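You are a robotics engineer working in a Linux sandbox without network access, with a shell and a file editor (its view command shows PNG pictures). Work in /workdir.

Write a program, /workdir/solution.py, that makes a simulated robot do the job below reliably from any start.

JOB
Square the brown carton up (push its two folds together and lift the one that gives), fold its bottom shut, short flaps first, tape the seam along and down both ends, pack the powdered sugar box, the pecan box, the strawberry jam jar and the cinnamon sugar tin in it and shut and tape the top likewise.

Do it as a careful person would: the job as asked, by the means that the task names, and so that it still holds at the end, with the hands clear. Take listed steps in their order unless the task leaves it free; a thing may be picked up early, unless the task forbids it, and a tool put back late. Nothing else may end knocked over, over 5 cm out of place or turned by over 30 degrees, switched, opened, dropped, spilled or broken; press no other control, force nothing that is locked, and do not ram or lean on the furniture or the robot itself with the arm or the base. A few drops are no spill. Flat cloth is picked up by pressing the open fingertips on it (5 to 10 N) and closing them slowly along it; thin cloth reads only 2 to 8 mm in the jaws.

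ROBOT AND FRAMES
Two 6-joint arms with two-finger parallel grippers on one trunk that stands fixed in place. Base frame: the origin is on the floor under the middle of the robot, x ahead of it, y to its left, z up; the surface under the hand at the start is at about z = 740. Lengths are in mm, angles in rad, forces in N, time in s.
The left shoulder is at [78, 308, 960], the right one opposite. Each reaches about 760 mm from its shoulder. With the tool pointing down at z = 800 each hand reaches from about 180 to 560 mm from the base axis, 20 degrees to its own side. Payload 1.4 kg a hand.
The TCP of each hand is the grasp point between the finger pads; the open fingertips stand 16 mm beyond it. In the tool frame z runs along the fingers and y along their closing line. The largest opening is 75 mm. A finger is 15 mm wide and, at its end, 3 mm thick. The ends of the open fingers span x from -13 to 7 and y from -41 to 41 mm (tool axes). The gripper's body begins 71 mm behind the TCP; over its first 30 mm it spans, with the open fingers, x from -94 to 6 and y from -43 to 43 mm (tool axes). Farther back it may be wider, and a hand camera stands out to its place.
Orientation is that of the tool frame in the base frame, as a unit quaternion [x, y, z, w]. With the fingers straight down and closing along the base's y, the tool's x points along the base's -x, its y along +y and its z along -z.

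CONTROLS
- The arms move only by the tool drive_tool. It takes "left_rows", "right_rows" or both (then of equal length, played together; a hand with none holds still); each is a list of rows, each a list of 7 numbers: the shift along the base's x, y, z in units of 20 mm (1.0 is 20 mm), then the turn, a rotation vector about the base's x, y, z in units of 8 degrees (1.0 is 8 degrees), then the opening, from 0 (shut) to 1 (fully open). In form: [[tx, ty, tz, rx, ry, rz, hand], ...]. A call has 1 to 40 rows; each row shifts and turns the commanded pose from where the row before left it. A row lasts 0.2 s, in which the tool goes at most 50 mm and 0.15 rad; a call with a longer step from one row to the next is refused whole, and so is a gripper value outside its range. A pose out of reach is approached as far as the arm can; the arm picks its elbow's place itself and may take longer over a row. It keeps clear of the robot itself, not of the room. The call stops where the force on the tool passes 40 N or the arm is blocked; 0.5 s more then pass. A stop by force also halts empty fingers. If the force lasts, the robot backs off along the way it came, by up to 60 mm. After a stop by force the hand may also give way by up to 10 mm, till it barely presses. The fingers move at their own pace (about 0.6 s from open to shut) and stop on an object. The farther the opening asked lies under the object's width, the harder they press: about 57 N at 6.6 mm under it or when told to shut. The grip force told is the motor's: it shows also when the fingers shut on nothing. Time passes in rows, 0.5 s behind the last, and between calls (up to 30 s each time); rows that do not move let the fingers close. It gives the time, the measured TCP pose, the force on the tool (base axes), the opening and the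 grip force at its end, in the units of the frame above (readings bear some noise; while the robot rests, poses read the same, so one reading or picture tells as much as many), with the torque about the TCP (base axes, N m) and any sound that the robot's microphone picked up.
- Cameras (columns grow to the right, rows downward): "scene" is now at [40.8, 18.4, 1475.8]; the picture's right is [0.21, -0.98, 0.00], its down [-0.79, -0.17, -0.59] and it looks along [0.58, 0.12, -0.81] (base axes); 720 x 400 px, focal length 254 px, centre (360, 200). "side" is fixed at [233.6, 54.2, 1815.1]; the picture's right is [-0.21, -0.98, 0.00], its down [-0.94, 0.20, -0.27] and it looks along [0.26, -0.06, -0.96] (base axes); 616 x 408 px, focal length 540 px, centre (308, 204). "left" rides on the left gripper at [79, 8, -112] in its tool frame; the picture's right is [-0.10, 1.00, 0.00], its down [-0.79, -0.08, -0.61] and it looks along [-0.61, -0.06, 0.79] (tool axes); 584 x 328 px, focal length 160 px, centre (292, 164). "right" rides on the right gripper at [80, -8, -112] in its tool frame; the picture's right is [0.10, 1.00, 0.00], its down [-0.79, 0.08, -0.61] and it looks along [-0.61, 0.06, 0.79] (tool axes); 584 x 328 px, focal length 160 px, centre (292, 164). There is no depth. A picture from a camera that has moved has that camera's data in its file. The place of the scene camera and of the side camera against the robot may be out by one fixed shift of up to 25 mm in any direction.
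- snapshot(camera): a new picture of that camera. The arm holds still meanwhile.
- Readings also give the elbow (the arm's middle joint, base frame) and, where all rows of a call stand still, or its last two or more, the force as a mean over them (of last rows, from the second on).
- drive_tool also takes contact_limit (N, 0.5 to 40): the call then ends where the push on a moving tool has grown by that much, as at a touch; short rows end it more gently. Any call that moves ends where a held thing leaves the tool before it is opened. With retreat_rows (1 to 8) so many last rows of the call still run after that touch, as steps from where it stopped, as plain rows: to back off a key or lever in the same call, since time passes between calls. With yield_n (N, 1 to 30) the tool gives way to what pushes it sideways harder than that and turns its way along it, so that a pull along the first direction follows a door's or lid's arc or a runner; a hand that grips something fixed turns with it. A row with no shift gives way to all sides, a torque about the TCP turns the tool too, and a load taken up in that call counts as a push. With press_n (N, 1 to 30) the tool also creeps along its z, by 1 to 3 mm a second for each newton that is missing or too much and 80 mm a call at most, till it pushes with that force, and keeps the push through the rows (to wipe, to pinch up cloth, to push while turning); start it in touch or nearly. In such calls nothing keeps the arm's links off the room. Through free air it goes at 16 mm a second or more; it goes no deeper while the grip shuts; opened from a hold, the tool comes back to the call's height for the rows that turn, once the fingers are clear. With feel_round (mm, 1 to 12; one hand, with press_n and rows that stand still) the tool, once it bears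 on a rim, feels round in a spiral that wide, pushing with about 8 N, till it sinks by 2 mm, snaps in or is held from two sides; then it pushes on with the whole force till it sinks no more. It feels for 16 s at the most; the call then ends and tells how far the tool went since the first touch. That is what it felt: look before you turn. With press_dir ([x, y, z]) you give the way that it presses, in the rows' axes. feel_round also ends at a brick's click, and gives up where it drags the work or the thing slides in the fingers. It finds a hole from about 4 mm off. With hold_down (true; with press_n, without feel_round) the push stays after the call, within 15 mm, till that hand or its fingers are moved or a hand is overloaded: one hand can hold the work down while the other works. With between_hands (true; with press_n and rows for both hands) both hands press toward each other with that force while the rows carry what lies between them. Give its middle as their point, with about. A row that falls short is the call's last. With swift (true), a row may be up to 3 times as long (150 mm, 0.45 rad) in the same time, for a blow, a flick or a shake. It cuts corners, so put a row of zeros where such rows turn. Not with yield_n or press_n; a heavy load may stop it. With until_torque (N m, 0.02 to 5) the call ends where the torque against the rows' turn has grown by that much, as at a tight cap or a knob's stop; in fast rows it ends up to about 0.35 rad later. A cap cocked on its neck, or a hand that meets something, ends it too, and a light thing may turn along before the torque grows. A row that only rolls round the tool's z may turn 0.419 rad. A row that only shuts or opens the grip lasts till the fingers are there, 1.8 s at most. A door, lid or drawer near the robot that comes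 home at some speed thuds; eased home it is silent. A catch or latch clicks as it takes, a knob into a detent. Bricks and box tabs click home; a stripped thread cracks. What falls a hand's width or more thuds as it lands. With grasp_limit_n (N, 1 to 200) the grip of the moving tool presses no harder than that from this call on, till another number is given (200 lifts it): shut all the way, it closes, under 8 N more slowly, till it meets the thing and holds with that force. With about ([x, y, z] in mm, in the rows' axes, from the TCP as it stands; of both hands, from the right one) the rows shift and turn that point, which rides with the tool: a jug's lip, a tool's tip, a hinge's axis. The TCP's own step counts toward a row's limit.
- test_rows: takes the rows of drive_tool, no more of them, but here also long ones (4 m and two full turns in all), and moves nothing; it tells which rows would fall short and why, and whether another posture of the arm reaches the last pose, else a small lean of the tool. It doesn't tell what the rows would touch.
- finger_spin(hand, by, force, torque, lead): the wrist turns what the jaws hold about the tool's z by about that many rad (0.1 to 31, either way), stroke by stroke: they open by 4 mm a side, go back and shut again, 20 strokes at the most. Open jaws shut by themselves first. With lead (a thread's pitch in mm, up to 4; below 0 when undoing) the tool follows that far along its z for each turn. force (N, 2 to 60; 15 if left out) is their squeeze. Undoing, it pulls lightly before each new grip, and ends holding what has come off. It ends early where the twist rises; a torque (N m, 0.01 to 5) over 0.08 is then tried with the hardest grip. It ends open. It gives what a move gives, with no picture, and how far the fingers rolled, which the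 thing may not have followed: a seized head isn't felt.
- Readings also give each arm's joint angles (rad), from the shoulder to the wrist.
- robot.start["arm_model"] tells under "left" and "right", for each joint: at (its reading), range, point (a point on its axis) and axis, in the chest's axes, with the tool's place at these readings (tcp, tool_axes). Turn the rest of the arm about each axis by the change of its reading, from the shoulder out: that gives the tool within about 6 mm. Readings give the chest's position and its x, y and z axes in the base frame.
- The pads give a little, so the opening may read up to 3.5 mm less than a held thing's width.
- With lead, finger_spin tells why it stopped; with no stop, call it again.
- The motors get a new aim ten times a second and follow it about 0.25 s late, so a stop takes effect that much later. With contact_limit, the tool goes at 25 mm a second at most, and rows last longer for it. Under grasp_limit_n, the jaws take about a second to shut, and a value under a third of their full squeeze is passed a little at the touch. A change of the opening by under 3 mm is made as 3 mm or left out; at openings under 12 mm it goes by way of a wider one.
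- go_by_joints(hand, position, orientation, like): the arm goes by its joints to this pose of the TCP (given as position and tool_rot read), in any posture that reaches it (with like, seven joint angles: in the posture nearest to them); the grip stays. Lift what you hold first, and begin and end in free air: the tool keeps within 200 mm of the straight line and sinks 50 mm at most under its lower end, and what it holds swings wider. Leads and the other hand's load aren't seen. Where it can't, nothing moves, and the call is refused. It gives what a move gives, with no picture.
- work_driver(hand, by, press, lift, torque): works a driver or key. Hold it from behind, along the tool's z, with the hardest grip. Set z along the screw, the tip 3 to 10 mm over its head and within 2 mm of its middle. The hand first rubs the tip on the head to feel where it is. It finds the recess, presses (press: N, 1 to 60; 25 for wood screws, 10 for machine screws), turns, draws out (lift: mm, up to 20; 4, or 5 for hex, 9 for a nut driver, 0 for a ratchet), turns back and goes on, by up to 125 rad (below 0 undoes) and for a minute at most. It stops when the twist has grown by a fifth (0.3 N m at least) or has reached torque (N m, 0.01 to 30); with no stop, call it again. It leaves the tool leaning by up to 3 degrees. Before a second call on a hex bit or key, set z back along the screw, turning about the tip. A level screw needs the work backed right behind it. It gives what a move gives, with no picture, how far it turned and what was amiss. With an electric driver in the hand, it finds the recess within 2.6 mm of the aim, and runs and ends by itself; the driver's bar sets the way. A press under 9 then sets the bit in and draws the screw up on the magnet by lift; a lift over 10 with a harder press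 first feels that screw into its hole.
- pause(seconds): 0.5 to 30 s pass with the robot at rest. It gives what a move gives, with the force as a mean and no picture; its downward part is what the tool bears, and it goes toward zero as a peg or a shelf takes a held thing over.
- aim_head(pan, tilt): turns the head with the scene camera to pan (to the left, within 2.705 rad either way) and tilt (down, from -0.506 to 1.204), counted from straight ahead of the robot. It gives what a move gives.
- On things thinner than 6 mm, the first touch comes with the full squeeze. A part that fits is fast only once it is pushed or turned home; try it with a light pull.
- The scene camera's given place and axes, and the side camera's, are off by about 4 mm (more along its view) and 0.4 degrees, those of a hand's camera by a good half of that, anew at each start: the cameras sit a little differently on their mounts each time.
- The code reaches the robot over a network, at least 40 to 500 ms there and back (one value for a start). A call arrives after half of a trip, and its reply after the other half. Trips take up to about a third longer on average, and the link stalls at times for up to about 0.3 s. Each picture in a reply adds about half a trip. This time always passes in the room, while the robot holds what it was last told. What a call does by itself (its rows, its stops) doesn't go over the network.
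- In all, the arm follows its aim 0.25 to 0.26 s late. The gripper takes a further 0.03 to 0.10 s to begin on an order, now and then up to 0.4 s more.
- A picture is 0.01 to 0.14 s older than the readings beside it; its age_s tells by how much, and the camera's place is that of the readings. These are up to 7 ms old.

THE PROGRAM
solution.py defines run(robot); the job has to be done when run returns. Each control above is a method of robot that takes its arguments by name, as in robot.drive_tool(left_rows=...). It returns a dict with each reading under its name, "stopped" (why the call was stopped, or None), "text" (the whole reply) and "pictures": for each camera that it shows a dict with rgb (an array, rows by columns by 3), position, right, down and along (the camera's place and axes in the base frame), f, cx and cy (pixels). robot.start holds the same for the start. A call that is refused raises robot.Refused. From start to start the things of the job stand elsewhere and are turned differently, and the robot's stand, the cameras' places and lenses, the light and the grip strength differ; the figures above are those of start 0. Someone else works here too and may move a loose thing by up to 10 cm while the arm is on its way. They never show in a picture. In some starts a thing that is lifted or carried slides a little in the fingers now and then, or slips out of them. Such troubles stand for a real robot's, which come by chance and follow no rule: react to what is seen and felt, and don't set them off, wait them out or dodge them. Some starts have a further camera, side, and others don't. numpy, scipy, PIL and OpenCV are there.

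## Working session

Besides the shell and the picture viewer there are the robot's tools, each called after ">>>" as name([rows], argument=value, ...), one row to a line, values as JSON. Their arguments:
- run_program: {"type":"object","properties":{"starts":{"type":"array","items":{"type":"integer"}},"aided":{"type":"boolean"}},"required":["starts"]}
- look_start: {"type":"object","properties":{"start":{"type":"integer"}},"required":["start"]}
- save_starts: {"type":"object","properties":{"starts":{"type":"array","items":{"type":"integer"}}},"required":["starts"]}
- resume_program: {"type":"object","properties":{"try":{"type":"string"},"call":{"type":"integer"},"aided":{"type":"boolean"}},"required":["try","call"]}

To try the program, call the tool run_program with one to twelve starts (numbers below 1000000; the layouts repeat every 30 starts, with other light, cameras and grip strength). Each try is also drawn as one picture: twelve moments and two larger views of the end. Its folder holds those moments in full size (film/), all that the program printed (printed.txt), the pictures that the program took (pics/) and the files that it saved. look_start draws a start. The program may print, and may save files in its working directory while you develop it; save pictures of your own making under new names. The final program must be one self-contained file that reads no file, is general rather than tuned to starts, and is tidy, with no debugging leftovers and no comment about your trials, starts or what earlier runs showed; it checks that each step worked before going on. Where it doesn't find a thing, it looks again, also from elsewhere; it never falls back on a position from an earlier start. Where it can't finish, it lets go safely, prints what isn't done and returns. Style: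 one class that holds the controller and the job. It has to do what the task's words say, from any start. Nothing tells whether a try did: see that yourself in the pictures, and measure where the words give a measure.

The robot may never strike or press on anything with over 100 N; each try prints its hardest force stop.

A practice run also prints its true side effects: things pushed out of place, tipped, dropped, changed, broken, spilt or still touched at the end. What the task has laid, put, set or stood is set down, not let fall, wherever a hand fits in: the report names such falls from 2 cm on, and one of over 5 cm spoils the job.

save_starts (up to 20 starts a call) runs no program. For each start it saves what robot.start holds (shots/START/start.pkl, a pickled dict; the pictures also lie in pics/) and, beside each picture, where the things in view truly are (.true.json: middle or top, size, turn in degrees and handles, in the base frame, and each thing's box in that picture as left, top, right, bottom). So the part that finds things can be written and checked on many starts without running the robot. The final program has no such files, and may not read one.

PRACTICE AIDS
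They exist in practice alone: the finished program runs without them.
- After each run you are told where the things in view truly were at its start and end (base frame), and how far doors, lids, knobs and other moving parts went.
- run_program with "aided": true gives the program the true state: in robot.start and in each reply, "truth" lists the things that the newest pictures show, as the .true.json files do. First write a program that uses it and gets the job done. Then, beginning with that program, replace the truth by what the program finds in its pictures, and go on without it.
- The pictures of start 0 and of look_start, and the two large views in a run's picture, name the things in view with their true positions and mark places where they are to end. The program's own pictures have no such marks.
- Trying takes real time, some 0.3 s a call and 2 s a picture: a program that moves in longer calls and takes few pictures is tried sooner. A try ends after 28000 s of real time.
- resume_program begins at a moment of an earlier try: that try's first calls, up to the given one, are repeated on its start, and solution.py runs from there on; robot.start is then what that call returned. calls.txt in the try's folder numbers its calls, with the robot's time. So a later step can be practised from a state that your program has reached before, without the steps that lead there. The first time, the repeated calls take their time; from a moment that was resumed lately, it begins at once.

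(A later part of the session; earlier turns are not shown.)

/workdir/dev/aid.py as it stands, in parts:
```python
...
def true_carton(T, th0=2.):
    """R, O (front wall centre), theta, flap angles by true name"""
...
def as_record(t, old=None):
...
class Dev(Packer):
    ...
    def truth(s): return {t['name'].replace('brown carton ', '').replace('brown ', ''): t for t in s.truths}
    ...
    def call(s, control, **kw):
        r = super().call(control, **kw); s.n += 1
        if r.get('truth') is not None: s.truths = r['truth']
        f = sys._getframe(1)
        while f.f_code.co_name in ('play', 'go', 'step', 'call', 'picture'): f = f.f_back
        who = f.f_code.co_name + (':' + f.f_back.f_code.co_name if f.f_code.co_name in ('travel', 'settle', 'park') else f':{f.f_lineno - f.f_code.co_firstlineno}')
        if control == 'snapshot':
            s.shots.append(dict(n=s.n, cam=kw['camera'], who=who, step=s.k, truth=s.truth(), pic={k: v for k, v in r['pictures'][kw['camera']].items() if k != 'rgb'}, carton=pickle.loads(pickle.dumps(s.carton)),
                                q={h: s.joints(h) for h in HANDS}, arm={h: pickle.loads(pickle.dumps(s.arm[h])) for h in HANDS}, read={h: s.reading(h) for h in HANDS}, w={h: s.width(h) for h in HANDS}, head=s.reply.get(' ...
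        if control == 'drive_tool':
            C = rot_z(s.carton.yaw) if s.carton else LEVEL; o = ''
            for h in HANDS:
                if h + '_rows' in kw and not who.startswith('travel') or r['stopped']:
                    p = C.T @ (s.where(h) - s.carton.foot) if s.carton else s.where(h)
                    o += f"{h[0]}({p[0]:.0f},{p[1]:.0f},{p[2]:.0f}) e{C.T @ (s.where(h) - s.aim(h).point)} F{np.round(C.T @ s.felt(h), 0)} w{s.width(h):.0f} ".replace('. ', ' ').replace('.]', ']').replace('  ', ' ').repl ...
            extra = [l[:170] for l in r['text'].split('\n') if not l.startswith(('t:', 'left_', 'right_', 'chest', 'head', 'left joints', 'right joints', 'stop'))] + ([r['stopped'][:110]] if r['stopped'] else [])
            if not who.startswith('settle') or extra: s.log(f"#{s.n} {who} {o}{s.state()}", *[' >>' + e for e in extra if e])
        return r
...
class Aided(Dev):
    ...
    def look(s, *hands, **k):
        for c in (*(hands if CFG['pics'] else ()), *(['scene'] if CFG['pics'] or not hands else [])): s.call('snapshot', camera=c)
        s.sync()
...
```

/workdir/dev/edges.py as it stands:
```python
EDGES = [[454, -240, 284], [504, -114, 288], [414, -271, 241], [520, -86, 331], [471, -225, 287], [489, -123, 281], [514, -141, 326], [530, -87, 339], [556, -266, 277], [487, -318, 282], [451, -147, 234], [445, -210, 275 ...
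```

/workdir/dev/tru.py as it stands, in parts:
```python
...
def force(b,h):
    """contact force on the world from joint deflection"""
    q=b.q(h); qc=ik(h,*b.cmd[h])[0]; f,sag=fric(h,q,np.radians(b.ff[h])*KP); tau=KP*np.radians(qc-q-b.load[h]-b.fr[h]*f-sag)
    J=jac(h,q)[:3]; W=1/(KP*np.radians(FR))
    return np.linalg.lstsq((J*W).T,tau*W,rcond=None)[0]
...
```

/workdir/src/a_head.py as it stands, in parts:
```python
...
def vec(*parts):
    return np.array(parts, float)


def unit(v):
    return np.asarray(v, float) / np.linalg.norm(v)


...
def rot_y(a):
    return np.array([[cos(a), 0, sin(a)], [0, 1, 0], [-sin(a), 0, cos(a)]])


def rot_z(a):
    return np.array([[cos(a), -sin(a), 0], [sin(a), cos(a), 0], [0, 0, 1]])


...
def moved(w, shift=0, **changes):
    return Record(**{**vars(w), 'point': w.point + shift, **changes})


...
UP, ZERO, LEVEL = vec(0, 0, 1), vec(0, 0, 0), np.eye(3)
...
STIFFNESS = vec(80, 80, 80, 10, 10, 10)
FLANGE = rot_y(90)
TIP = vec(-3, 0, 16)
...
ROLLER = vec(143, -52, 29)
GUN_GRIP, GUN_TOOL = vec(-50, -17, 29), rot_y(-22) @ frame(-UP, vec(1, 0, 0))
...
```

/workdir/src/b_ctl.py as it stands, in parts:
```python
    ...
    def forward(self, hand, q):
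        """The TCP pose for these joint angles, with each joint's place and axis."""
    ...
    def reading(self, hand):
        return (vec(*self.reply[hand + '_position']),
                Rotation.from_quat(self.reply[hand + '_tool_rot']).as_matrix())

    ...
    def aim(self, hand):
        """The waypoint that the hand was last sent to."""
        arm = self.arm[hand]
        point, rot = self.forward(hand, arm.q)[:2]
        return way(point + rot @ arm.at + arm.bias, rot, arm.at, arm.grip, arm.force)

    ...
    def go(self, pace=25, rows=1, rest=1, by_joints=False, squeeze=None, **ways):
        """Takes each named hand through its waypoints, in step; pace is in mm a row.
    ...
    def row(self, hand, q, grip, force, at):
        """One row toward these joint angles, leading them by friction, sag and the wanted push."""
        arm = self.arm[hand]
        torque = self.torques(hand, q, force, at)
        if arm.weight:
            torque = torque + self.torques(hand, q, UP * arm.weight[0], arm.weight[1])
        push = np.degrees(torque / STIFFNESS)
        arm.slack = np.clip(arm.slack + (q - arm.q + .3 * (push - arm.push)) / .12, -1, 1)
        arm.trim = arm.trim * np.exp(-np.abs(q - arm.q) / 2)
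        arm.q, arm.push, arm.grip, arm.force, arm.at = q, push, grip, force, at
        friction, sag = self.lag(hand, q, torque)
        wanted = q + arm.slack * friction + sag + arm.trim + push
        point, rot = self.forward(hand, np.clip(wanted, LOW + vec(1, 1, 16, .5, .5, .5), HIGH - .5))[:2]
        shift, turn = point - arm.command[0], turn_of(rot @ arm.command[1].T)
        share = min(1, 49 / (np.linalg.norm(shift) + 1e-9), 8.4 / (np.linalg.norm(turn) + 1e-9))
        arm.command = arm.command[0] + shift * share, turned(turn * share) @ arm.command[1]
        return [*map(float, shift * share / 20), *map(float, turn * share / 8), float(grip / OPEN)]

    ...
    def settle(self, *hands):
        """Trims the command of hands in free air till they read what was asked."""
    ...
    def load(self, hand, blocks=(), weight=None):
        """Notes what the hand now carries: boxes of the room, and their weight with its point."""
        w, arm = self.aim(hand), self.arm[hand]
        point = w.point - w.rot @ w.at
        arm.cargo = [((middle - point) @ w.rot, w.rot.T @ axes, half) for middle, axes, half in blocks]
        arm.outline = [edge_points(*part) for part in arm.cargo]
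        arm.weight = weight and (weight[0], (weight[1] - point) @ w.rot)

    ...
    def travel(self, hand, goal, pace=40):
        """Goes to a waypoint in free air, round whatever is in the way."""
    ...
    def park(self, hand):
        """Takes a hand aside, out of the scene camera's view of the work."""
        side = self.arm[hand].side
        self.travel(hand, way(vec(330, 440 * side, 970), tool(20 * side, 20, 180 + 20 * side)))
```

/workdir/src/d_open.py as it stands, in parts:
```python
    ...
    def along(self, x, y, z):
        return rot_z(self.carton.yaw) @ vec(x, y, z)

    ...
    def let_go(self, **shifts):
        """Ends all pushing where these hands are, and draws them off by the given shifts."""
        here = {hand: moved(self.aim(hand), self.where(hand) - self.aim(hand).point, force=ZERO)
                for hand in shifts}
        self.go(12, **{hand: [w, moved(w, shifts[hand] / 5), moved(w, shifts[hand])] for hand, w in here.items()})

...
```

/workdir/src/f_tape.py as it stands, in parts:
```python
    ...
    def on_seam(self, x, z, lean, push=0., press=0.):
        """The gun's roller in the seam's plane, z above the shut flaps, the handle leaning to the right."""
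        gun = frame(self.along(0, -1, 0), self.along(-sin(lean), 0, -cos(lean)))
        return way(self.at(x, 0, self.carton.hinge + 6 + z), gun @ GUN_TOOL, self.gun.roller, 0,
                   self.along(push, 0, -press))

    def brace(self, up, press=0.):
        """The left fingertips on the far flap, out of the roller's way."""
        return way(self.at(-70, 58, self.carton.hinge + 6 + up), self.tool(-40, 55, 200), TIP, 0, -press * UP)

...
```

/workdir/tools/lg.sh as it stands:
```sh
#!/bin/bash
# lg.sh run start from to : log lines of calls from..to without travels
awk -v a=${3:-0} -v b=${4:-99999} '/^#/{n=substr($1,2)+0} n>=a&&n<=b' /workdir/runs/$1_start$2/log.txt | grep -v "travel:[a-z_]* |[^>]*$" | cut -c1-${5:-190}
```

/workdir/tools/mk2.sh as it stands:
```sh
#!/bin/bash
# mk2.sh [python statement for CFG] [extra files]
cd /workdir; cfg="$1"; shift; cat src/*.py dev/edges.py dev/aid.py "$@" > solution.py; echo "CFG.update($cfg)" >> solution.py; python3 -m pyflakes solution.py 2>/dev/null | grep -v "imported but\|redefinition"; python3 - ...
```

```bash
cd /workdir; tools/lg.sh 079 0 85 200 170 | sed 's/ c / /; s/yaw //'; echo; tools/lg.sh 079 3 100 150 230 | sed 's/ c / /; s/yaw //'
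```

```text
#91 roll_long:7 l(-90,71,232) e[-2 0 -1] F[4 0 -1] w40 | 446,-256,126 -49 th 87 lB=82 rB=96
#92 roll_long:8 l(-89,71,232) e[-1 0 0] F[2 0 0] w3 | 447,-252,127 -50 th 87 bB=4 lB=82 rB=92
#93 roll_long:9 l(-90,28,196) e[-2 4 0] F[2 0 -5] w3 | 449,-257,126 -50 th 87 bB=77 lB=88 rB=89
#96 fold_longs:7 r(74,16,195) e[-3 -4 -3] F[0 0 -4] w0 | 449,-257,126 -50 th 87 bB=79 lB=88 rB=89
#97 leave_long:1 l(-90,31,205) e[-2 6 4] F[6 0 -2] w16 | 451,-257,127 -50 th 88 bB=80 lB=89 rB=89 bT=2
#98 leave_long:2 l(-142,25,202) e[1 0 1] F[0 0 0] w16 | 446,-249,126 -50 th 87 bB=82 lB=89 rB=90 bT=2
#99 fold_longs:9 r(68,16,181) e[-8 -4 -3] F[1 0 -9] w0 | 446,-249,126 -49 th 87 bB=90 lB=90 rB=90
#103 roll_long:7 l(-90,-73,232) e[-1 -1 0] F[1 0 0] w40 | 446,-249,126 -49 th 87 bB=90 lB=90 rB=90
#104 roll_long:8 l(-89,-74,232) e[-1 -1 0] F[0 0 0] w3 | 449,-248,127 -51 th 88 bB=90 fB=-4 lB=90 rB=90 bT=2
#105 roll_long:9 l(-87,-30,206) e[1 -6 9] F[-1 1 -2] w3 | 450,-247,126 -51 th 88 bB=90 fB=70 lB=90 rB=90
#106 fold_longs:12 r(71,32,212) e[-6 9 -7] F[1 -3 -2] w42 | 443,-252,127 -53 th 87 bB=79 fB=70 lB=89 rB=89 fT=2
#107 fold_longs:13 r(71,30,207) e[-6 9 8] F[1 -2 -8] w41 | 441,-253,126 -53 th 87 bB=81 fB=73 lB=89 rB=89 fT=3
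#108 leave_long:1 l(-88,-27,208) e[0 -3 7] F[0 0 0] w15 | 441,-258,126 -57 th 87 bB=84 fB=76 lB=89 rB=90 fT=5
#109 leave_long:2 l(-143,-23,202) e[0 1 1] F[-1 0 0] w16 | 440,-258,126 -57 th 87 bB=85 fB=76 lB=89 rB=90
#110 fold_longs:15 r(74,18,189) e[-3 -3 5] F[0  1 -18] w41 | 436,-261,126 -57 th 87 bB=90 fB=82 lB=90 rB=90
#111 fold_longs:17 l(-61,-2,207) e[-1 -2 1] F[0 0 0] w30 | 436,-262,126 -57 th 87 bB=90 fB=82 lB=90 rB=90
#114 fold_longs:19 l(-53,-3,200) e[7 -3 15] F[0 0 -2] w30 | 436,-262,126 -57 th 87 bB=90 fB=82 lB=90 rB=90 fT=10
#115 fold_longs:20 l(-61,-6,186) e[-1 -6 2] F[1 1 -9] w30 r(77,37,200) e[0 16 15] F[0 -2 -3] w42 | 434,-263,126 -57 th 87 bB=90 fB=90 lB=90 rB=90 bT=-2 fT=11
#116 fold_longs:21 r(126,-1,240) e[1 -1 0] F[0 0 -1] w42 | 439,-259,126 -57 th 87 bB=90 fB=90 lB=90 rB=90 bT=3 fT=6
== 6 tape the bottom (call 117)
   gun [ 509. -581.  740.] 13.0 skew 8
#123 fetch_gun:4 r(306,-169,28) e[-2 -1 -1] F[0 0 0] w75 | 440,-259,126 -57 th 87 bB=90 fB=90 lB=90 bT=3 fT=6
#124 fetch_gun:5 r(313,-168,29) e[5 0 0] F[-1 0 0] w22 | 440,-259,126 -57 th 87 bB=90 fB=90 lB=90 bT=3 fT=6
#125 fetch_gun:11 r(296,-169,163) e[2 2 4] F[-1 -1 0] w22 | 440,-259,126 -57 th 87 bB=90 fB=90 lB=90 bT=3 fT=6
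#133 roll:1 r(113,0,139) e[0 0 1] F[0 0 -1] w22 | 440,-259,126 -57 th 87 bB=90 fB=90 lB=90 rB=90 fT=6
#134 lay_tape:10 r(102,-2,141) e[-11 -2  3] F[-4 0 0] w22 | 443,-252,126 -55 th 87 bB=90 fB=90 lB=90 rB=90 fT=4  >>heard: rip
#135 roll:1 r(94,-1,180) e[-9 -1 6] F[-4 1 0] w22 | 440,-248,130 -55 th 87 up [4, -100, 0] bB=90 fB=90 lB=90 rB=90 fT=4
#136 roll:1 r(74,2,199) e[-3 2 3] F[0 0 -1] w22 | 442,-249,126 -55 th 88 bB=90 fB=90 lB=90 rB=90 fT=3
#137 roll:1 r(85,-2,191) e[0 -2 -5] F[0 0 -5] w22 | 442,-249,126 -55 th 88 bB=90 fB=90 lB=90 rB=90 fT=3
#138 roll:1 r(14,0,193) e[10 0 -2] F[-1 1 -6] w22 | 442,-249,126 -55 th 88 bB=90 fB=90 lB=90 rB=90 fT=3  >>heard: snap, rip
#139 let_go:4 l(-75,-8,215) e[0 0 3] F[0 0 0] w30 | 442,-249,126 -55 th 88 bB=90 fB=90 lB=90 rB=90 fT=2
#140 lay_tape:17 l(-77,54,188) e[-7 -4 3] F[4 -1 -13] w0 | 442,-249,126 -55 th 88 bB=90 fB=90 lB=90 rB=90 bT=2
#141 roll:1 r(-83,-2,193) e[0 -2 -3] F[-1 -1 -5] w22 | 442,-249,126 -55 th 88 bB=90 fB=90 lB=90 rB=90 bT=2  >>heard: rip, rip, rip, rip, rip
#142 roll:1 r(-106,-4,190) e[1 -4 -6] F[-1 -1 -4] w22 | 442,-249,126 -55 th 88 bB=90 fB=90 lB=90 rB=90 bT=2  >>heard: rip, rip
#143 roll:1 r(-133,5,178) e[-5 5 3] F[1 0 -1] w22 | 442,-249,126 -55 th 88 bB=90 fB=90 lB=90 rB=90 bT=2
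#144 roll:1 r(-76,-30,185) e[50 -29 47] F[0 -1 -6] w22 | 442,-249,126 -55 th 88 bB=90 fB=90 lB=90 rB=90 bT=2
#145 roll:1 r(-158,2,151) e[-1 2 4] F[0 0 -1] w22 | 442,-249,126 -55 th 88 bB=90 fB=90 lB=90 rB=90 bT=2  >>heard: rip
#146 let_go:4 l(-113,97,215) e[-6 -2 -9] F[1 0 -2] w0 | 442,-249,126 -55 th 88 bB=90 fB=90 lB=90 rB=90 bT=2
#148 roll:1 r(-158,4,240) e[-2 4 1] F[-1 -2 2] w22 | 442,-249,126 -55 th 88 bB=90 fB=90 lB=90 rB=90
#149 travel:return_gun | 442,-249,126 -55 th 88 bB=90 fB=90 lB=90 rB=90 bT=2  >>heard: snap
#151 return_gun:3 r(310,-170,38) e[2 -1 3] F[0 1 -1] w22 | 442,-249,126 -55 th 88 bB=90 fB=90 lB=90 rB=90 bT=2
#153 return_gun:5 r(309,-168,31) e[2 1 4] F[0 0 0] w22 | 442,-249,126 -55 th 88 bB=90 fB=90 lB=90 rB=90 bT=2
#154 return_gun:7 r(308,-169,30) e[1 0 1] F[-1 0 1] w22 | 442,-249,126 -55 th 88 bB=90 fB=90 lB=90 rB=90 bT=2
#155 return_gun:8 r(304,-170,29) e[-3 -1 0] F[0 0 0] w75 | 442,-249,126 -55 th 88 bB=90 fB=90 lB=90 rB=90 bT=2
#156 return_gun:9 r(293,-171,140) e[0 1 1] F[0 0 0] w75 | 442,-249,126 -55 th 88 bB=90 fB=90 lB=90 rB=90 bT=2
== 7 turn the carton over (call 157)
#160 between:1 l(-131,-24,85) e[-2 1 -1] F[-1 0 1] w0 r(129,-25,87) e[0 0 1] F[0 0 0] w75 | 442,-249,126 -55 th 88 fB=90 lB=90 rB=90 bT=2
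#167 between:1 l(-106,-25,87) e[-2 0 1] F[0 0 0] w0 r(104,-25,87) e[0 0 1] F[0 0 0] w75 | 442,-249,126 -55 th 88 bB=90 fB=90 lB=90 bT=2
#168 take_ends:7 l(-103,-24,89) e[1 1 3] F[3 0 1] w0 r(100,-25,87) e[-4 0 1] F[-4 0 0] w74 | 442,-249,126 -55 th 88 bB=90 fB=90 lB=90
#169 between:1 l(-105,-45,155) e[-1 5 -3] F[4 -1 1] w0 r(100,-52,157) e[-4 -2 -1] F[-4 0 0] w74 | 429,-264,95 -61 th 88 up [3, 56, -83] bB=90 fB=90 lB=90
#170 between:1 l(-101,-53,164) e[3 2 4] F[2 0 1] w0 r(102,-53,160) e[-2 2 0] F[-4 0 -1] w74 | 418,-274,96 -61 th 96 up [5, 71, -70] bB=90 fB=90 lB=90 lT=2
#171 between:1 l(-102,-6,134) e[2 4 8] F[5 0 0] w0 r(101,-8,130) e[-3 2 4] F[-6 0 -2] w74 | 430,-258,75 -62 th 93 up [1, 96, -28] bB=90 fB=90 lB=90 lT=2
#172 between:1 l(-98,27,113) e[6 2 15] F[9 0 -3] w0 r(104,31,103) e[0 6 5] F[-6 -1 -2] w74 | 443,-252,57 -57 th 92 bB=90 fB=90 lB=90
#173 turn_over:6 l(-105,27,99) e[-1 2 1] F[4 0 -2] w0 r(111,28,101) e[7 3 3] F[-1 0 -2] w75 | 443,-252,57 -57 th 92 bB=90 fB=90 lB=90
#174 between:1 l(-163,-19,123) e[1 1 3] F[1 0 0] w0 r(181,-10,89) e[35 20 -27] F[-1 0 -2] w75 | 443,-252,57 -57 th 92 bB=90 lB=90

#101 roll_long:7 l(-89,-73,232) e[-1 0 0] F[-1 0 0] w40 | 448,-248,126 -47 th 87 bB=90 lB=90 rB=90
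#102 roll_long:8 l(-89,-77,231) e[-1 -3 -2] F[-1 1 1] w3 | 452,-246,127 -48 th 87 bB=90 fB=-8 lB=90 rB=90
#103 roll_long:9 l(-89,-29,209) e[-1 -5 13] F[5 -1 -2] w3 | 453,-246,126 -48 th 87 bB=90 fB=67 lB=90 rB=90
#104 fold_longs:12 r(71,34,212) e[-5 11 -6] F[1 -3 -1] w41 | 446,-251,127 -51 th 87 bB=80 fB=68 lB=89 rB=89 fT=2
#105 fold_longs:13 r(72,33,208) e[-5 12 9] F[1 -3 -8] w41 | 445,-251,126 -51 th 87 bB=82 fB=70 lB=89 rB=90 fT=2
#106 leave_long:1 l(-89,-26,211) e[-1 -2 10] F[3 -1 -1] w16 | 446,-258,126 -55 th 87 bB=86 fB=74 lB=89 rB=90 fT=8
#107 leave_long:2 l(-144,-24,201) e[-1 1 0] F[2 -1 0] w16 | 445,-259,126 -56 th 87 bB=87 fB=73 lB=89 rB=90
#108 fold_longs:15 r(76,20,191) e[-1 -1 7] F[0  0 -17] w41 | 443,-261,126 -56 th 87 bB=90 fB=77 lB=90 rB=90
#109 fold_longs:17 l(-63,-2,207) e[-3 -2 1] F[-1 0 1] w30 | 442,-261,126 -56 th 87 bB=90 fB=77 lB=90 rB=90
#112 fold_longs:19 l(-53,-8,203) e[7 -8 19] F[-1 1 -1] w30 | 442,-261,126 -56 th 87 bB=90 fB=77 lB=90 rB=90
#113 fold_longs:20 l(-58,-8,193) e[2 -8 8] F[-1 1 -8] w30 r(75,41,202) e[-2 20 17] F[1 -3 -3] w42 | 443,-265,126 -59 th 87 bB=90 fB=89 lB=90 rB=90 fT=9  >>stopped in row 8 (left hand): the arm was blocked (hand on something 
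#114 fold_longs:21 r(126,-3,239) e[1 -3 -1] F[-1 0 1] w42 | 449,-262,126 -60 th 87 bB=81 fB=80 lB=90 rB=90 bT=2 fT=4
== 6 tape the bottom (call 115)
   gun [ 567. -574.  740.] -13.0 skew 40
#120 fetch_gun:4 r(307,-105,37) e[0 -1 8] F[2 2 -3] w75 | 449,-262,126 -60 th 87 bB=79 fB=77 lB=90 rB=90 fT=3
#121 fetch_gun:5 r(316,-102,39) e[9 2 10] F[0 1 -2] w22 | 449,-262,126 -60 th 87 bB=79 fB=77 lB=90 rB=90 fT=3
#122 fetch_gun:11 r(294,-106,161) e[1 2 2] F[1 1 -1] w22 | 449,-262,126 -60 th 87 bB=78 fB=76 lB=90 rB=90 fT=3
#130 roll:1 r(109,-3,135) e[-4 -3 -3] F[0 0 0] w22 | 447,-256,126 -60 th 87 bB=76 fB=72 lB=90 rB=90
#131 lay_tape:10 r(79,-5,149) e[-34 -5 11] F[-3 0 0] w22 | 443,-231,126 -61 th 91 bB=53 fB=69 lB=88 rB=89
#132 roll:1 r(47,-5,184) e[-34 -5  9] F[-3 0 -1] w22 | 427,-204,126 -61 th 92 bB=53 fB=70 lB=88 rB=89
#133 roll:1 r(51,-1,197) e[-2 -1 2] F[0 1 -1] w22 | 426,-202,126 -60 th 92 bB=53 fB=69 lB=88 rB=89
#134 roll:1 r(79,-12,166) e[16 -12 -29] F[0 0 -1] w22 | 426,-202,126 -60 th 92 bB=53 fB=69 lB=88 rB=89
#135 roll:1 r(20,-13,167) e[39 -13 -29] F[-2 1 -2] w22 | 419,-186,126 -65 th 91 bB=53 fB=70 lB=88 rB=89
#136 let_go:4 l(-72,-18,225) e[-4 0 -7] F[0 0 0] w30 | 417,-168,126 -65 th 90 bB=53 fB=48 lB=87 rB=87
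#137 lay_tape:17 l(-84,35,214) e[3 -15 35] F[2  0 -19] w3 r(-5,-19,165) e[15 -18 -31] F[-1 0 0] w22 | 436,-132,126 -71 th 90 bB=58 fB=60 lB=88 rB=88 fT=4  >>stopped in row 21 (left hand): the arm was blocked; the commanded p
#138 roll:1 r(-49,-46,180) e[50 -46 -15] F[-9 -3 4] w22 | 441,-131,126 -71 th 90 bB=53 fB=52 lB=87 rB=87
#139 roll:1 r(-120,-22,167) e[11 -22 -28] F[-5 -3 3] w22 | 444,-130,126 -71 th 90 bB=53 fB=52 lB=87 rB=87 bT=2
#140 roll:1 r(-143,6,192) e[7 7 16] F[-10 -11  9] w22 | 444,-130,126 -71 th 90 bB=52 fB=52 lB=87 rB=87 bT=2  >>right hand out of reach, approached as far as the arm can: row 23 (row 23: the arm would meet the other arm; shor
#141 roll:1 r(-132,9,213) e[18 9 75] F[-4 -7 0] w22 | 444,-130,126 -71 th 90 bB=52 fB=52 lB=87 rB=87 bT=2  >>right hand out of reach, approached as far as the arm can: row 2 (row 2: the arm would meet the other arm; short by
#142 roll:1 r(-159,-2,179) e[20 -2 32] F[4 8 -9] w22 | 444,-130,126 -71 th 90 bB=52 fB=52 lB=87 rB=87 bT=2
#143 let_go:4 l(-133,71,245) e[-1  2 -17] F[-2 0 1] w2 | 448,-65,132 -71 th 90 up [-6, -100, 0] bB=52 fB=47 lB=87 rB=87 bT=2
#144 travel:park l(-589,299,250) e[76 48 20] F[-18 -1  6] w0 r(-185,8,171) e[-6 8 25] F[4 7 -6] w22 | 670,223,102 -39 th 89 up [-23, 13, -96] fB=13 lB=86  >>stopped in row 14 (left hand): the held thing left the tool; the co
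#146 roll:1 r(-177,6,247) e[3 6 8] F[0 0 -2] w22 | 670,225,101 -39 th 89 up [-22, 15, -96] fB=13 lB=86
#149 return_gun:3 r(313,-106,40) e[5 -2 5] F[2 3 -5] w22 | 670,225,101 -39 th 89 up [-22, 15, -96] fB=13 lB=86
```

```bash
cd /workdir; grep -h "blocked" runs/*/printed.txt runs/*/log.txt runs/*/calls.txt 2>/dev/null | sed 's/.*\(stopped in row\)/\1/' | cut -c1-330 | sort | uniq -c | sort -rn | head -12; tools/lg.sh 079 0 39 86 150 | sed 's/ c / /; s/yaw //'; head -c 600 runs/079_start3/calls.txt
```

```text
      3 stopped in row 5 (left hand): the arm was blocked (hand on something outside); the commanded pose is now the measured one
      2 stopped in row 9 (right hand): the arm was blocked; the commanded pose is now the measured one
      2 stopped in row 4 (right hand): the arm was blocked (hand on something outside); the commanded pose is now the measured one
      2 stopped in row 4 (left hand): the arm was blocked; the commanded pose is now the measured one
      2 stopped in row 3 (left hand): the arm was blocked; the commanded pose is now the measured one
      2 stopped in row 16 (right hand): the arm was blocked (hand on something outside); the commanded pose is now the
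      2 stopped in row 14 (right hand): the arm was blocked (hand on something outside); the commanded pose is now the
      1 stopped in row 9 (right hand): the arm was blocked (hand on something outside); the commanded pose is now the 
      1 stopped in row 8 (left hand): the arm was blocked (hand on something outside); the commanded pose is now the measured one
      1 stopped in row 8 (left hand): the arm was blocked (hand on something outside); the commanded pose is now the m
      1 stopped in row 6 (right hand): the arm was blocked; the commanded pose is now the measured one
      1 stopped in row 28 (right hand): the arm was blocked; the commanded pose is now the measured one
#43 stand_up:9 l(-22,-113,145) e[-2 0 -1] F[3 2 -1] w60 | 414,-237,73 -104 th 84 
#44 stand_up:10 l(-10,-109,172) e[9 4 26] F[-4 -3 -1] w3 | 417,-241,89 -106 th 85 up [-17, 0, 98] 
#45 stand_up:17 l(-91,35,259) e[-4 -3 -6] F[1 1 0] w3 | 432,-204,135 -58 th 83 up [-4, -100, 7] 
#46 stand_up:18 l(-87,40,250) e[0 1 5] F[1 0 -1] w3 | 435,-206,130 -57 th 78 up [0, -100, 4] 
#48 stand_up:29 l(-9,51,249) e[0 1 4] F[0 0 0] w3 | 434,-214,129 -54 th 70 up [-1, -100, 3] 
#50 stand_up:29 l(-2,51,250) e[0 1 4] F[0 0 0] w3 | 435,-224,129 -55 th 69 up [-1, -100, 3] 
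   pull_square 14 None
#53 pull_square:9 r(72,-38,273) e[1 1 -1] F[0 0 1] w0 | 445,-248,128 -55 th 89 bB=2
#54 pull_square:9 r(70,-38,278) e[0 0 -2] F[0 0 1] w0 | 445,-248,128 -55 th 88 bB=2
#57 stand_up:35 l(-36,61,244) e[0 0 -1] F[-3 0 1] w50 | 445,-247,126 -55 th 87 
#58 stand_up:36 l(-87,59,309) e[-1 -2 4] F[1 0 -1] w50 | 445,-247,126 -55 th 87 
== 4 fold the short bottom flaps (call 60)
#65 fold_short:7 r(-121,-32,241) e[-2 -2 4] F[0 1 -2] w75 | 445,-247,126 -55 th 87 
#66 fold_short:9 r(-88,-35,233) e[0 -5 1] F[1 1 -6] w74 | 446,-247,126 -55 th 87 lB=24
#67 fold_short:9 r(-53,-36,198) e[3 -6 -10] F[2 0 -3] w75 | 446,-247,126 -55 th 88 lB=70
#68 fold_short:9 r(-53,-34,174) e[-7 -4 -3] F[1 0 -4] w75 | 447,-247,126 -55 th 87 lB=99
#69 fold_short:13 r(-75,-31,130) e[5 -1 3] F[-1 1 -3] w26 | 452,-249,126 -53 th 87 lB=155
#70 fold_short:14 r(-50,-31,155) e[0 -1 -1] F[0 0 0] w54 | 450,-245,127 -55 th 87 lB=118
#71 fold_short:15 r(-62,-26,271) e[4 4 -2] F[-1 0 0] w54 | 453,-247,126 -55 th 87 lB=95
#78 fold_short:7 r(119,-29,240) e[-1 1 3] F[0 0 0] w75 | 453,-247,126 -55 th 87 lB=95
#79 fold_short:9 r(93,-28,236) e[6 2 4] F[-3 0 -2] w74 | 451,-245,126 -55 th 87 lB=82 rB=16
#80 fold_short:9 r(49,-30,199) e[-8 0 -9] F[-2 -1 -3] w75 | 448,-244,126 -55 th 89 lB=82 rB=67 fT=2
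#81 fold_short:9 r(48,-32,173) e[2 -2 -4] F[-1 0 -2] w75 | 447,-243,126 -55 th 89 lB=82 rB=98 fT=2
#82 fold_short:13 r(78,-33,132) e[-2 -3 5] F[0 0 -4] w26 | 446,-251,129 -51 th 88 up [-3, -100, 0] lB=82 rB=154
#83 fold_short:14 r(52,-31,155) e[1 -1 -1] F[0 0 0] w54 | 447,-256,131 -48 th 87 up [4, -100, 0] lB=82 rB=122
#84 fold_short:15 r(66,-30,274) e[0 0 0] F[0 0 1] w54 | 446,-256,126 -49 th 87 lB=82 rB=96
== 5 fold the long bottom flaps (call 85)
1 1.0 s drive_tool
2 2.1 s drive_tool
3 4.9 s drive_tool
4 6.2 s aim_head
5 6.2 s snapshot
6 7.8 s drive_tool
7 7.9 s snapshot
8 8.0 s snapshot
9 12.6 s drive_tool
10 15.4 s drive_tool
11 16.5 s drive_tool
12 17.7 s drive_tool
13 22.7 s drive_tool
14 24.8 s drive_tool
15 29.4 s drive_tool
16 31.8 s drive_tool
17 31.8 s snapshot
18 35.6 s drive_tool
19 37.8 s drive_tool
20 39.1 s drive_tool
21 40.3 s drive_tool
22 40.4 s snapshot
23 40.4 s snapshot
24 40.5 s snapshot
25 42.5 s drive_tool
26 45.5 s drive_tool
27 47.2 s drive_tool
28 50.0 s drive_tool
29 54.0 s drive_tool
30 59.5 s drive_tool
31 
```

```bash
cd /workdir; ls runs/079_start0/pics | grep png | tr '\n' ' '; python3 - <<'E'
import cv2,glob,numpy as np,os
fs=sorted(glob.glob('/workdir/runs/079_start0/pics/*.png'))
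sc=[f for f in fs if 'scene' in f]; L=[f for f in fs if 'left' in f]; R=[f for f in fs if 'right' in f]
a=cv2.resize(cv2.imread(sc[-2])[90:290,280:500],(584,531),interpolation=cv2.INTER_CUBIC); b=cv2.resize(cv2.imread(sc[-1])[90:290,280:500],(584,531),interpolation=cv2.INTER_CUBIC)
cv2.imwrite('/workdir/view/a.png',np.vstack([np.hstack([a,b]),np.hstack([cv2.imread(L[-1]),cv2.imread(R[-1])])]))
E
```

```text
000_left.png 000_right.png 000_scene.png 000_side.png 006_scene.png 008_right.png 009_scene.png 023_scene.png 032_left.png 033_right.png 034_scene.png 051_scene.png 054_left.png 055_scene.png 061_scene.png 063_scene.png 065_scene.png 071_scene.png 076_scene.png 079_right.png 080_scene.png 090_scene.png 094_right.png 095_scene.png 105_scene.png 109_left.png 110_scene.png 114_scene.png 122_left.png 123_scene.png 135_left.png 136_scene.png 140_scene.png 145_right.png 156_right.png 157_scene.png 186_scene.png 193_left.png 194_right.png 195_scene.png 207_scene.png 
```

View /workdir/view/a.png

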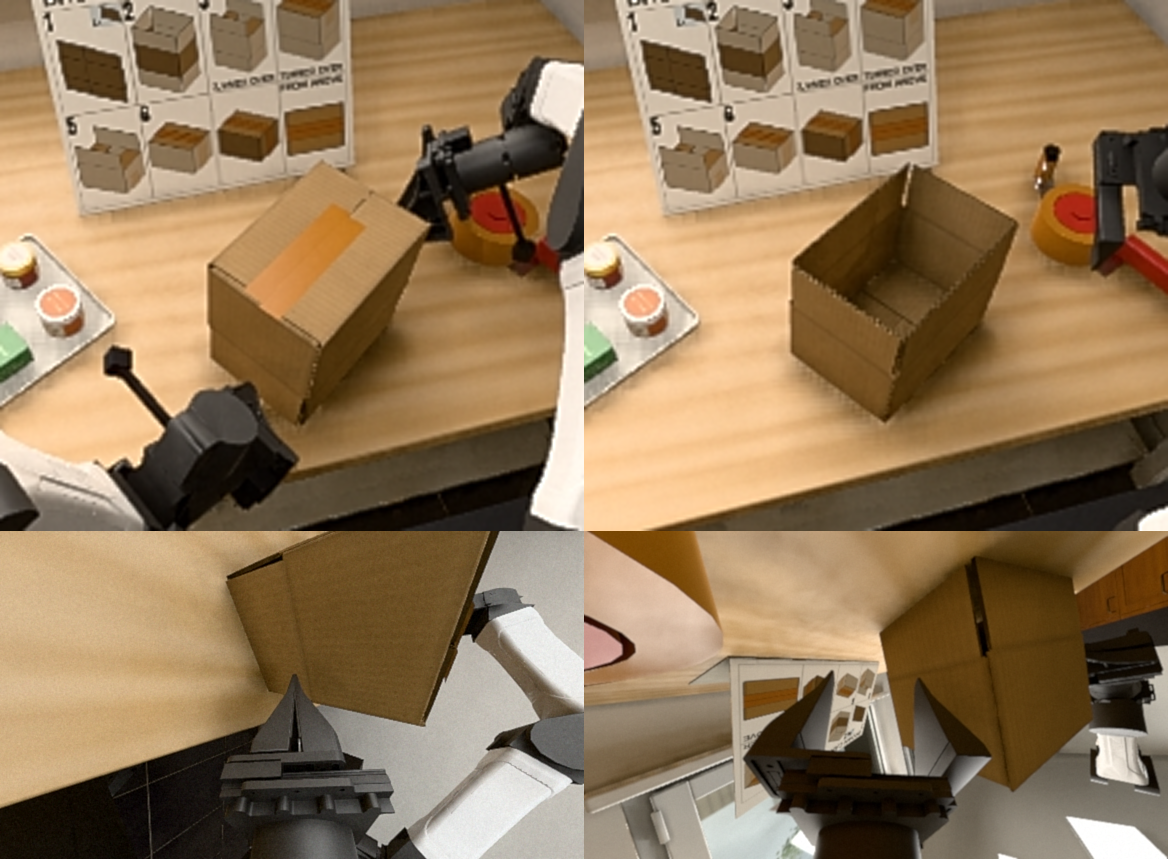

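```bash
cd /workdir; python3 - <<'E'
import pickle
S=pickle.load(open('runs/079_start0/shots.pkl','rb'))
for s in S:
    if 117<s['n']<160: print(s['n'],s['cam'],s['who'],{k:v for k,v in s['truth'].items() if 'gun' in k or 'tape' in k})
print(S[-1]['truth'].keys())
E
cat dev/e27.py dev/e28.py dev/e29.py dev/e30.py | head -60; cat runs/068*/printed.txt | cut -c1-170 | head -50
```

```text
122 right look_at:1 {'red tape gun': {'name': 'red tape gun', 'centre': [509.0, -581.0, 769.0], 'size': [307.0, 125.0, 58.0], 'yaw': 13.0, 'tilt': 0, 'foot_top_z': [740.0, 798.0], 'handles': [[421.0, -619.0, 769.0]]}}
131 right look:1 {'red tape gun': {'name': 'red tape gun', 'centre': [559.0, -470.0, 931.0], 'size': [307.0, 125.0, 58.0], 'yaw': 128.0, 'tilt': 86, 'foot_top_z': [770.0, 1092.0], 'handles': [[587.0, -503.0, 1015.0]]}}
132 scene look:1 {'red tape gun': {'name': 'red tape gun', 'centre': [559.0, -470.0, 931.0], 'size': [307.0, 125.0, 58.0], 'yaw': 128.0, 'tilt': 86, 'foot_top_z': [770.0, 1092.0], 'handles': [[587.0, -503.0, 1015.0]]}}
157 scene look:1 {'red tape gun': {'name': 'red tape gun', 'centre': [502.0, -571.0, 769.0], 'size': [307.0, 125.0, 58.0], 'yaw': 22.0, 'tilt': 0, 'foot_top_z': [740.0, 798.0], 'handles': [[421.0, -622.0, 769.0]]}}
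dict_keys(['carton', 'powdered sugar box', 'inside', 'pecan box', 'strawberry jam jar', 'cinnamon sugar tin', 'back top flap', 'right top flap', 'back wall', 'right wall', 'yellow napkin', 'left top flap', 'back bottom flap', 'front top flap', 'right bottom flap', 'red tape gun'])
def run(robot):
    b=B(robot); b.quiet=True; K=Box(b); P,D=K.P,K.D; g=Gun(b); top=924
    def ro(t):
        if DRY: return
        p,R=b.pose('right'); print('   ',t,'roller',K.C.T@(p+R@g.tl(ROLLER)-K.c)-UP*top,'F',K.C.T@force(b,'right'),'ft',K.C.T@b.last['right_ft_force'],b.last['stopped'] or '')
    p,R=b.aim('left'); b.go('off',fl=(0,0,0),n=3); b.go('off',left=(p+D(-40,0,30),R))
    b.go('park',left=[(P(-170,60,980),R),lookat('left',(450,110,930),(396,-136,890),zmin=830)],joint=True)
    b.go('up',right=g.at(K,10,top+40,0),fr=(0,0,0),step=8); ro('up'); b.snap('scene')
    for X,f in ((-90,0.5),(-70,1.5),(-50,2.5),(-30,3.5),(-12,4.5)):
        b.go('ov',right=g.at(K,X,top+35,-10)); b.go('dn',right=g.at(K,X,top+11,-10),step=3); ro('dn')
        b.go('pr',fr=-UP*f,n=8,hold=3); ro(f)
        b.go('up',right=g.at(K,X,top+40,-10),fr=(0,0,0),step=8); ro('up'); b.go('side',right=g.at(K,120,top+45,10)); b.snap('scene')
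def run(robot):
    b=B(robot); b.quiet=True; K=Box(b)
    flip2(K)
def run(robot):
    b=B(robot); b.quiet=True; K=Box(b); P,D=K.P,K.D; g=Gun(b,12); top=924
    b.go('hold',fl=-UP*7,n=4)
    R=tool(K.az+90,40,camaz=K.az); b.mem['atright']=V(-3,0,16)
    if not DRY:
        b.go('o',right=[(b.aim('right')[0]+UP*20+D(10,-90,0),None),tip(P(85,-100,900),R)],gr=0)
        for y in (-70,-58,-48,-38):
            b.go('push',right=tip(P(85,y,900),R),fr=D(0,2,0),step=4); K.rep('left')
            if azof(carton(b,(),False)[1][:,0])>-56: break
        b.go('o',right=[tip(P(85,-100,900),R),tip(P(120,-110,960),R)],fr=(0,0,0))
    K.loc(); b.go('hold',left=K.keep(0))
    g.fetch((509,-581),13)
    b.go('carry',right=[(V(440,-520,1020),tool(10,40,cam=V(0,1,0))),g.at(K,160,top-15,25)],joint=True); K.loc()
    g.tape(K,top)
def run(robot):
    b=B(robot); b.quiet=True
    O,C,th,c=carton(b); O[2]=740; Y=azof(C[:,0]); C=Rz(Y)
    def at(O,Y,z):
        p=O+Rz(Y)@V(90,-30,z); return tip(p,Rz(Y+108)@tool(0,15,camaz=162))
    def rep():
        print('   e',b.pose('right')[0]-b.aim('right')[0],'F',force(b,'right')); o,c2,_,_=carton(b,(),False); print('      O',o,'Y %.1f'%azof(c2[:,0]))
    b.go('up',right=at(O,Y,90),gr=1,joint=True); b.go('dn',right=at(O,Y,25)); b.settle('s','right'); b.snap('scene')
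    b.go('dn',right=at(O,Y,8),step=6); rep(); b.go('pr',fr=-UP*8,n=4); rep()
    d=unit(V(-1,.5,0))
    for k in (1,2,3,4): b.go('drag',right=at(O+d*20*k,Y,8),step=6,fr=-UP*8+d*min(k,3)); rep()
    for k in (1,2): b.go('turn',right=at(O+d*80,Y+10*k,8),step=6,ang=.04,fr=-UP*8); rep()
    b.go('up',right=at(O+d*80,Y+20,60),fr=(0,0,0)); rep()
   ~#252 th 89 c [ 440.  -227.5  866.3] Xaz -64 up [   0. -100.   -0.] bB=84 fB=82 lB=89 rB=89 fT=4 res0 
   !! unreachable o right [ 380.  -355.2  912.3] [ -17.1  -15.5  145.5   18.6   26.2 -125.9] -7.866779493668005
   !! unreachable push right [ 406.9 -341.9  912.3] [ -12.1  -10.2  141.9   14.9   23.5 -121.2] -3.2247480416037604
       l e [-0.   1.1 -3.7] F [-0.5 -0.2 -6.3]
   ~#256 th 89 c [ 442.5 -226.   866.3] Xaz -63 up [   0. -100.   -0.] bB=90 fB=90 lB=90 rB=90 fT=2 res1 
   !! unreachable push right [ 417.7 -336.6  912.3] [ -10.4   -8.   140.3   13.8   22.5 -119.7] -1.6580991155630613
       l e [-0.3  3.3 -4.1] F [-0.5 -0.4 -6.3]
   ~#258 th 88 c [ 447.8 -222.2  866.3] Xaz -61 up [   0. -100.    0.] bB=90 fB=90 lB=90 rB=90 res0 
   !! unreachable push right [ 426.6 -332.2  912.3] [  -9.    -6.2  138.8   13.    21.8 -118.5] -0.45809307861676984
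       l e [-0.7  5.2 -4.1] F [-0.3 -0.8 -6.4]
   ~#260 th 88 c [ 451.5 -219.5  866.3] Xaz -58 up [   0. -100.   -0.] bB=90 fB=90 lB=90 rB=90 res1 
       l e [-0.9  7.2 -3.8] F [-0.3 -1.1 -6.4]
   ~#262 th 87 c [ 455.5 -216.2  866.3] Xaz -56 up [  -0. -100.   -0.] bB=90 fB=90 lB=90 rB=90 res1 
   !! unreachable o right [ 380.  -355.2  912.3] [ -17.1  -15.5  145.5   18.6   26.2 -125.9] -7.866779493668005
   !! unreachable o right [ 386.5 -391.   972.3] [ -25.1  -15.1  130.2   37.2   30.1 -133.7] -15.72915215946108
   ~#264 th 87 c [ 455.  -216.5  866.3] Xaz -56 up [   0. -100.   -0.] bB=90 fB=90 lB=90 rB=90 res1 
   gun yaw 20 (array([-47.5,  53.8,  78.3,  43.3,  11.1, 113. ]), np.float64(5.02439835319764))
   ~#272 th 88 c [ 458.  -215.1  866.2] Xaz -56 up [  -0. -100.   -0.] bB=90 fB=90 lB=90 rB=90 fT=-2 res1 
    pre roller [131.4   1.5 -42.1] 
    in roller [114.    1.4 -44. ] 
   >> heard: rip
    pr roller [106.7  -0.5 -45.1] 
   >> heard: rip
    up roller [107.1   0.4 -25.7] 
   >> heard: rip
    up roller [106.8   0.3  -6.8] 
    c1 roller [95.3 -1.5 12.1] 
    c2 roller [96.1  2.  16.3] 
   >> heard: rip
    c3 roller [114.    1.5 -13.7] 
    al roller [110.4  -0.2 -14. ] 
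   >> heard: rip
    al roller [107.6   2.6  -6.7] 
   ~#285 th 88 c [ 458.  -214.6  866.5] Xaz -56 up [   0. -100.   -0.] bB=90 fB=90 lB=90 rB=90 fT=-2 res0 
   !! unreachable off left [ 465.5 -111.2  958.1] [-33.6  69.2  13.8  68.  -42.7  -9.3] -18.423823761936376
   !! unreachable on left [ 465.5 -111.2  933.1] [-33.6  71.8  13.8  65.4 -42.7  -9.3] -10.06292407045288
   !! unreachable pr left [ 465.4 -111.2  933.1] [-33.6  70.9  15.5  64.6 -42.7  -9.3] -8.252029032118847
       l e [-11.9  -7.9   1.6] F [  0.8  -0.6 -14.3]
   ~#290 th 90 c [ 414.5 -149.5  866.3] Xaz -59 up [   0. -100.   -0.] bB=90 fB=90 lB=90 rB=90 res1 
    al roller [  5.7 -40.1 -14.2] 
   >> heard: rip
    al roller [-89.1 -11.2   3.5] 
   ~#293 th 87 c [ 390.7 -124.   865.2] Xaz -81 up [   0. -100.   -2.] bB=90 fB=90 lB=90 rB=90 res1 
    c roller [-114.2    2.2    5.5] 
    c roller [-117.3   -1.1   13.1] 
    c roller [-122.8    7.     6.2] 
   >> the left forearm leant on something, up to 5 N
    pr roller [-103.7   -5.3   15.9] 
       l e [-18.7  -7.8  -1.4] F [  4.5  -0.6 -13.6]
   ~#298 th 87 c [ 394.8 -123.5  864.7] Xaz -81 up [  -0. -100.   -2.] bB=90 fB=90 lB=90 rB=90 res1 
```

```bash
cd /workdir; python3 - <<'E'
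s=open('src/b_ctl.py').read()
s=s.replace('''        push = np.degrees(torque / STIFFNESS)
        arm.slack''','''        push = np.degrees(torque / STIFFNESS)
        if force.any():
            lead = self.forward(hand, q + 1.15 * push)[0] - self.forward(hand, q)[0]
            push = push * min(1, FARTHEST_LEAD / np.linalg.norm(lead))
        arm.slack''')
open('src/b_ctl.py','w').write(s)
s=open('src/a_head.py').read()
s=s.replace("FLANGE = rot_y(90)","FARTHEST_LEAD = 100.\nFLANGE = rot_y(90)")
open('src/a_head.py','w').write(s)
s=open('dev/aid.py').read()
s=s.replace("            extra = [l[:170]","""            g = s.truth().get('red tape gun')
            if g and s.gun and s.gun.held and o and s.carton:
                G = s.reading('right')[1] @ GUN_TOOL.T; u = unit(vec(*g['handles'][0]) - g['centre']); u0 = unit(vec(-94, -17, 0))
                G = Rotation.align_vectors([u, G[:, 2]], [u0, UP], [10, 1])[0].as_matrix(); t = true_carton(s.truth(), s.th); c = as_record(t) if t else s.carton
                o += f"R{rot_z(c.yaw).T @ (g['centre'] + G @ (ROLLER - vec(0, 0, 29)) - c.foot) - UP * (c.hinge + 6)} ".replace('.', '')
            extra = [l[:170]""")
open('dev/aid.py','w').write(s)
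E
cat > dev/x2.py <<'E'
class Aided(Aided):
    def lay_tape(self):
        def roll(pace, *stop): self.go(pace, rest=0, right=self.on_seam(*stop))
        self.travel('right', self.on_seam(150, -46, 28), 30); self.settle('right'); self.look('right')
        roll(6, 110, -46, 28)
        self.go(rows=5, right=self.on_seam(108, -46, 28, -4), left=moved(self.aim('left'), force=self.along(3.5, 0, -7.5)))
        for z in range(-40, 12, 6): roll(4, 108, z, 28, -4)
        self.go(rows=4, right=self.on_seam(80, 22, 24), left=moved(self.aim('left'), force=self.along(0, 0, -8)))
        roll(4, 62, 10, 22); roll(4, 62, 10, 22, 0, 5)
        for x in (68, 74, 80, 85, 80, 70, 60, 50, 40, 30, 20, 10): roll(4, x, 10, 14 + x / 10, 0, 5)
        self.look('right')
        self.let_go(left=self.along(-15, 0, 25))
        self.go(10, left=[self.brace(28), self.brace(0), self.brace(0, 8)])
        for x in range(-5, -100, -15): roll(5, x, 10, x * .45, 0, 5)
        for x in (-102, -108, -114): roll(3, x, 10, -45, 0, 4)
        self.look('right')
        roll(4, -114, 20, -48); roll(5, -145, 10, -52); roll(5, -145, -25, -56); roll(4, -128, -25, -56); roll(4, -125, -25, -56, 3.5)
        self.look('right')
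        for z in (-19, -13, -19, -25, -31, -37, -43, -49, -55, -61): roll(4, -125, z, -56, 3.5)
        self.look('right')
        self.go(6, right=[self.on_seam(-130, -55, -45), self.on_seam(-155, -38, -38)])
        self.let_go(left=self.along(-20, 50, 40)); self.park('left'); roll(10, -155, 55, -30); self.look('right')
        raise RuntimeError('end')
E
tools/mk2.sh "stop=7,pics=True" dev/x2.py
```

```text
(no output)
```

>>> resume_program(try="runs/079_start0", call=117, aided=true)

```text
start 0: the program ran to its end; ended at 391 s after 82 calls; force stops 3, the hardest at 58 N; side effects: brunch carton front bottom is still touched; gc gun is still touched; brunch carton does not stay where it was left; picture: runs/080_start0/film.png
truly, at the start (base frame, mm): brown carton middle [454.0, -240.0, 742.0], turned -102.0 degrees; powdered sugar box middle [575.0, 171.0, 762.0], turned -152.0 degrees; brown carton inside top [405.0, -230.0, 813.0], turned -102.0 degrees; pecan box middle [491.0, 125.0, 760.0], turned -152.0 degrees; strawberry jam jar middle [622.0, 85.0, 766.0], turned -152.0 degrees; cinnamon sugar tin middle [538.0, 39.0, 764.0], turned -152.0 degrees; brown carton front bottom flap middle [364.0, -221.0, 742.0], turned to 0.0 degrees (shut 90.0, open 0.0); brown carton left bottom flap middle [374.0, -193.0, 748.0], turned to 0.0 degrees (shut 90.0, open 0.0); brown carton back bottom flap middle [335.0, -358.0, 751.0], turned to 0.0 degrees (shut 90.0, open 0.0); brown carton left wall middle [460.0, -211.0, 748.0], turned to 2.0 degrees (shut 90.0, open 0.0); brown carton back wall middle [424.0, -377.0, 751.0], turned to 178.0 degrees (shut 90.0, open 0.0); brown carton left top flap middle [545.0, -229.0, 748.0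], turned to 0.0 degrees (shut 90.0, open 0.0); brown carton front top flap middle [543.0, -260.0, 742.0], turned to 0.0 degrees (shut 90.0, open 0.0); yellow napkin middle [486.0, 499.0, 764.0], its own corners [[453.0, 529.0, 741.0], [474.0, 381.0, 745.0], [515.0, 525.0, 799.0], [494.0, 623.0, 729.0]], 22% lying open; brown carton back top flap middle [514.0, -396.0, 751.0], turned to 0.0 degrees (shut 90.0, open 0.0); red tape gun middle [509.0, -581.0, 769.0], turned 13.0 degrees
truly, at the end (base frame, mm): brown carton middle [348.0, 363.0, 911.0], turned 14.0 degrees; powdered sugar box middle [576.0, 172.0, 762.0], turned -151.0 degrees; brown carton inside top [309.0, 405.0, 845.0], turned 14.0 degrees; pecan box middle [492.0, 126.0, 760.0], turned -151.0 degrees; strawberry jam jar middle [623.0, 86.0, 766.0], turned -151.0 degrees; cinnamon sugar tin middle [538.0, 40.0, 764.0], turned -152.0 degrees; brown carton front bottom flap middle [347.0, 424.0, 944.0], turned to -83.6 degrees (shut 90.0, open 0.0); red tape gun middle [404.0, 85.0, 1135.0], turned -76.0 degrees; brown carton left bottom flap middle [246.0, 392.0, 871.0], turned to 88.1 degrees (shut 90.0, open 0.0); brown carton front top flap middle [370.0, 275.0, 912.0], turned to -0.7 degrees (shut 90.0, open 0.0); brown carton left wall middle [228.0, 333.0, 885.0], turned to 91.6 degrees (shut 90.0, open 0.0); brown carton back bottom flap middle [281.0, 427.0, 806.0], turned to 50.3 degrees (shut 90.0, open 0.0); brown carton right wall middle [410.0, 379.0, 806.0], turned to 91.6 degrees (shut 90.0, open 0.0); brown carton back wall middle [290.0, 349.0, 781.0], turned to 88.4 degrees (shut 90.0, open 0.0); brown carton left top flap middle [249.0, 249.0, 885.0], turned to 0.9 degrees (shut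 90.0, open 0.0); brown carton right top flap middle [431.0, 294.0, 806.0], turned to 0.6 degrees (shut 90.0, open 0.0)
truly, parts that move: brown carton front bottom flap turns from 90 (shut) to 0 (open) degrees: 0 at the start, -83.6 to 90.3 on the way, -83.6 at the end; brown carton left bottom flap turns from 90 (shut) to 0 (open) degrees: 0 at the start, -0.1 to 154.7 on the way, 88.1 at the end; brown carton back bottom flap turns from 90 (shut) to 0 (open) degrees: 0 at the start, -1.4 to 90.4 on the way, 50.3 at the end; brown carton left wall turns from 90 (shut) to 0 (open) degrees: 2 at the start, 2 to 135 on the way, 91.6 at the end; brown carton back wall turns from 90 (shut) to 0 (open) degrees: 178 at the start, 45 to 178 on the way, 88.4 at the end; brown carton left top flap turns from 90 (shut) to 0 (open) degrees: 0 at the start, 0 to 0.9 on the way, 0.9 at the end; brown carton front top flap turns from 90 (shut) to 0 (open) degrees: 0 at the start, -3.7 to 11.4 on the way, -0.7 at the end; brown carton back top flap turns from 90 (shut) to 0 (open) degrees: 0 at the start, -2.2 to 6.6 on the way, 1.2 at the end
FAILED end
6@117 end@199 real 115s | c 319,356,106 yaw -166 th 92 up [-39, 0, -92] bB=50 fB=-84 lB=88
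```

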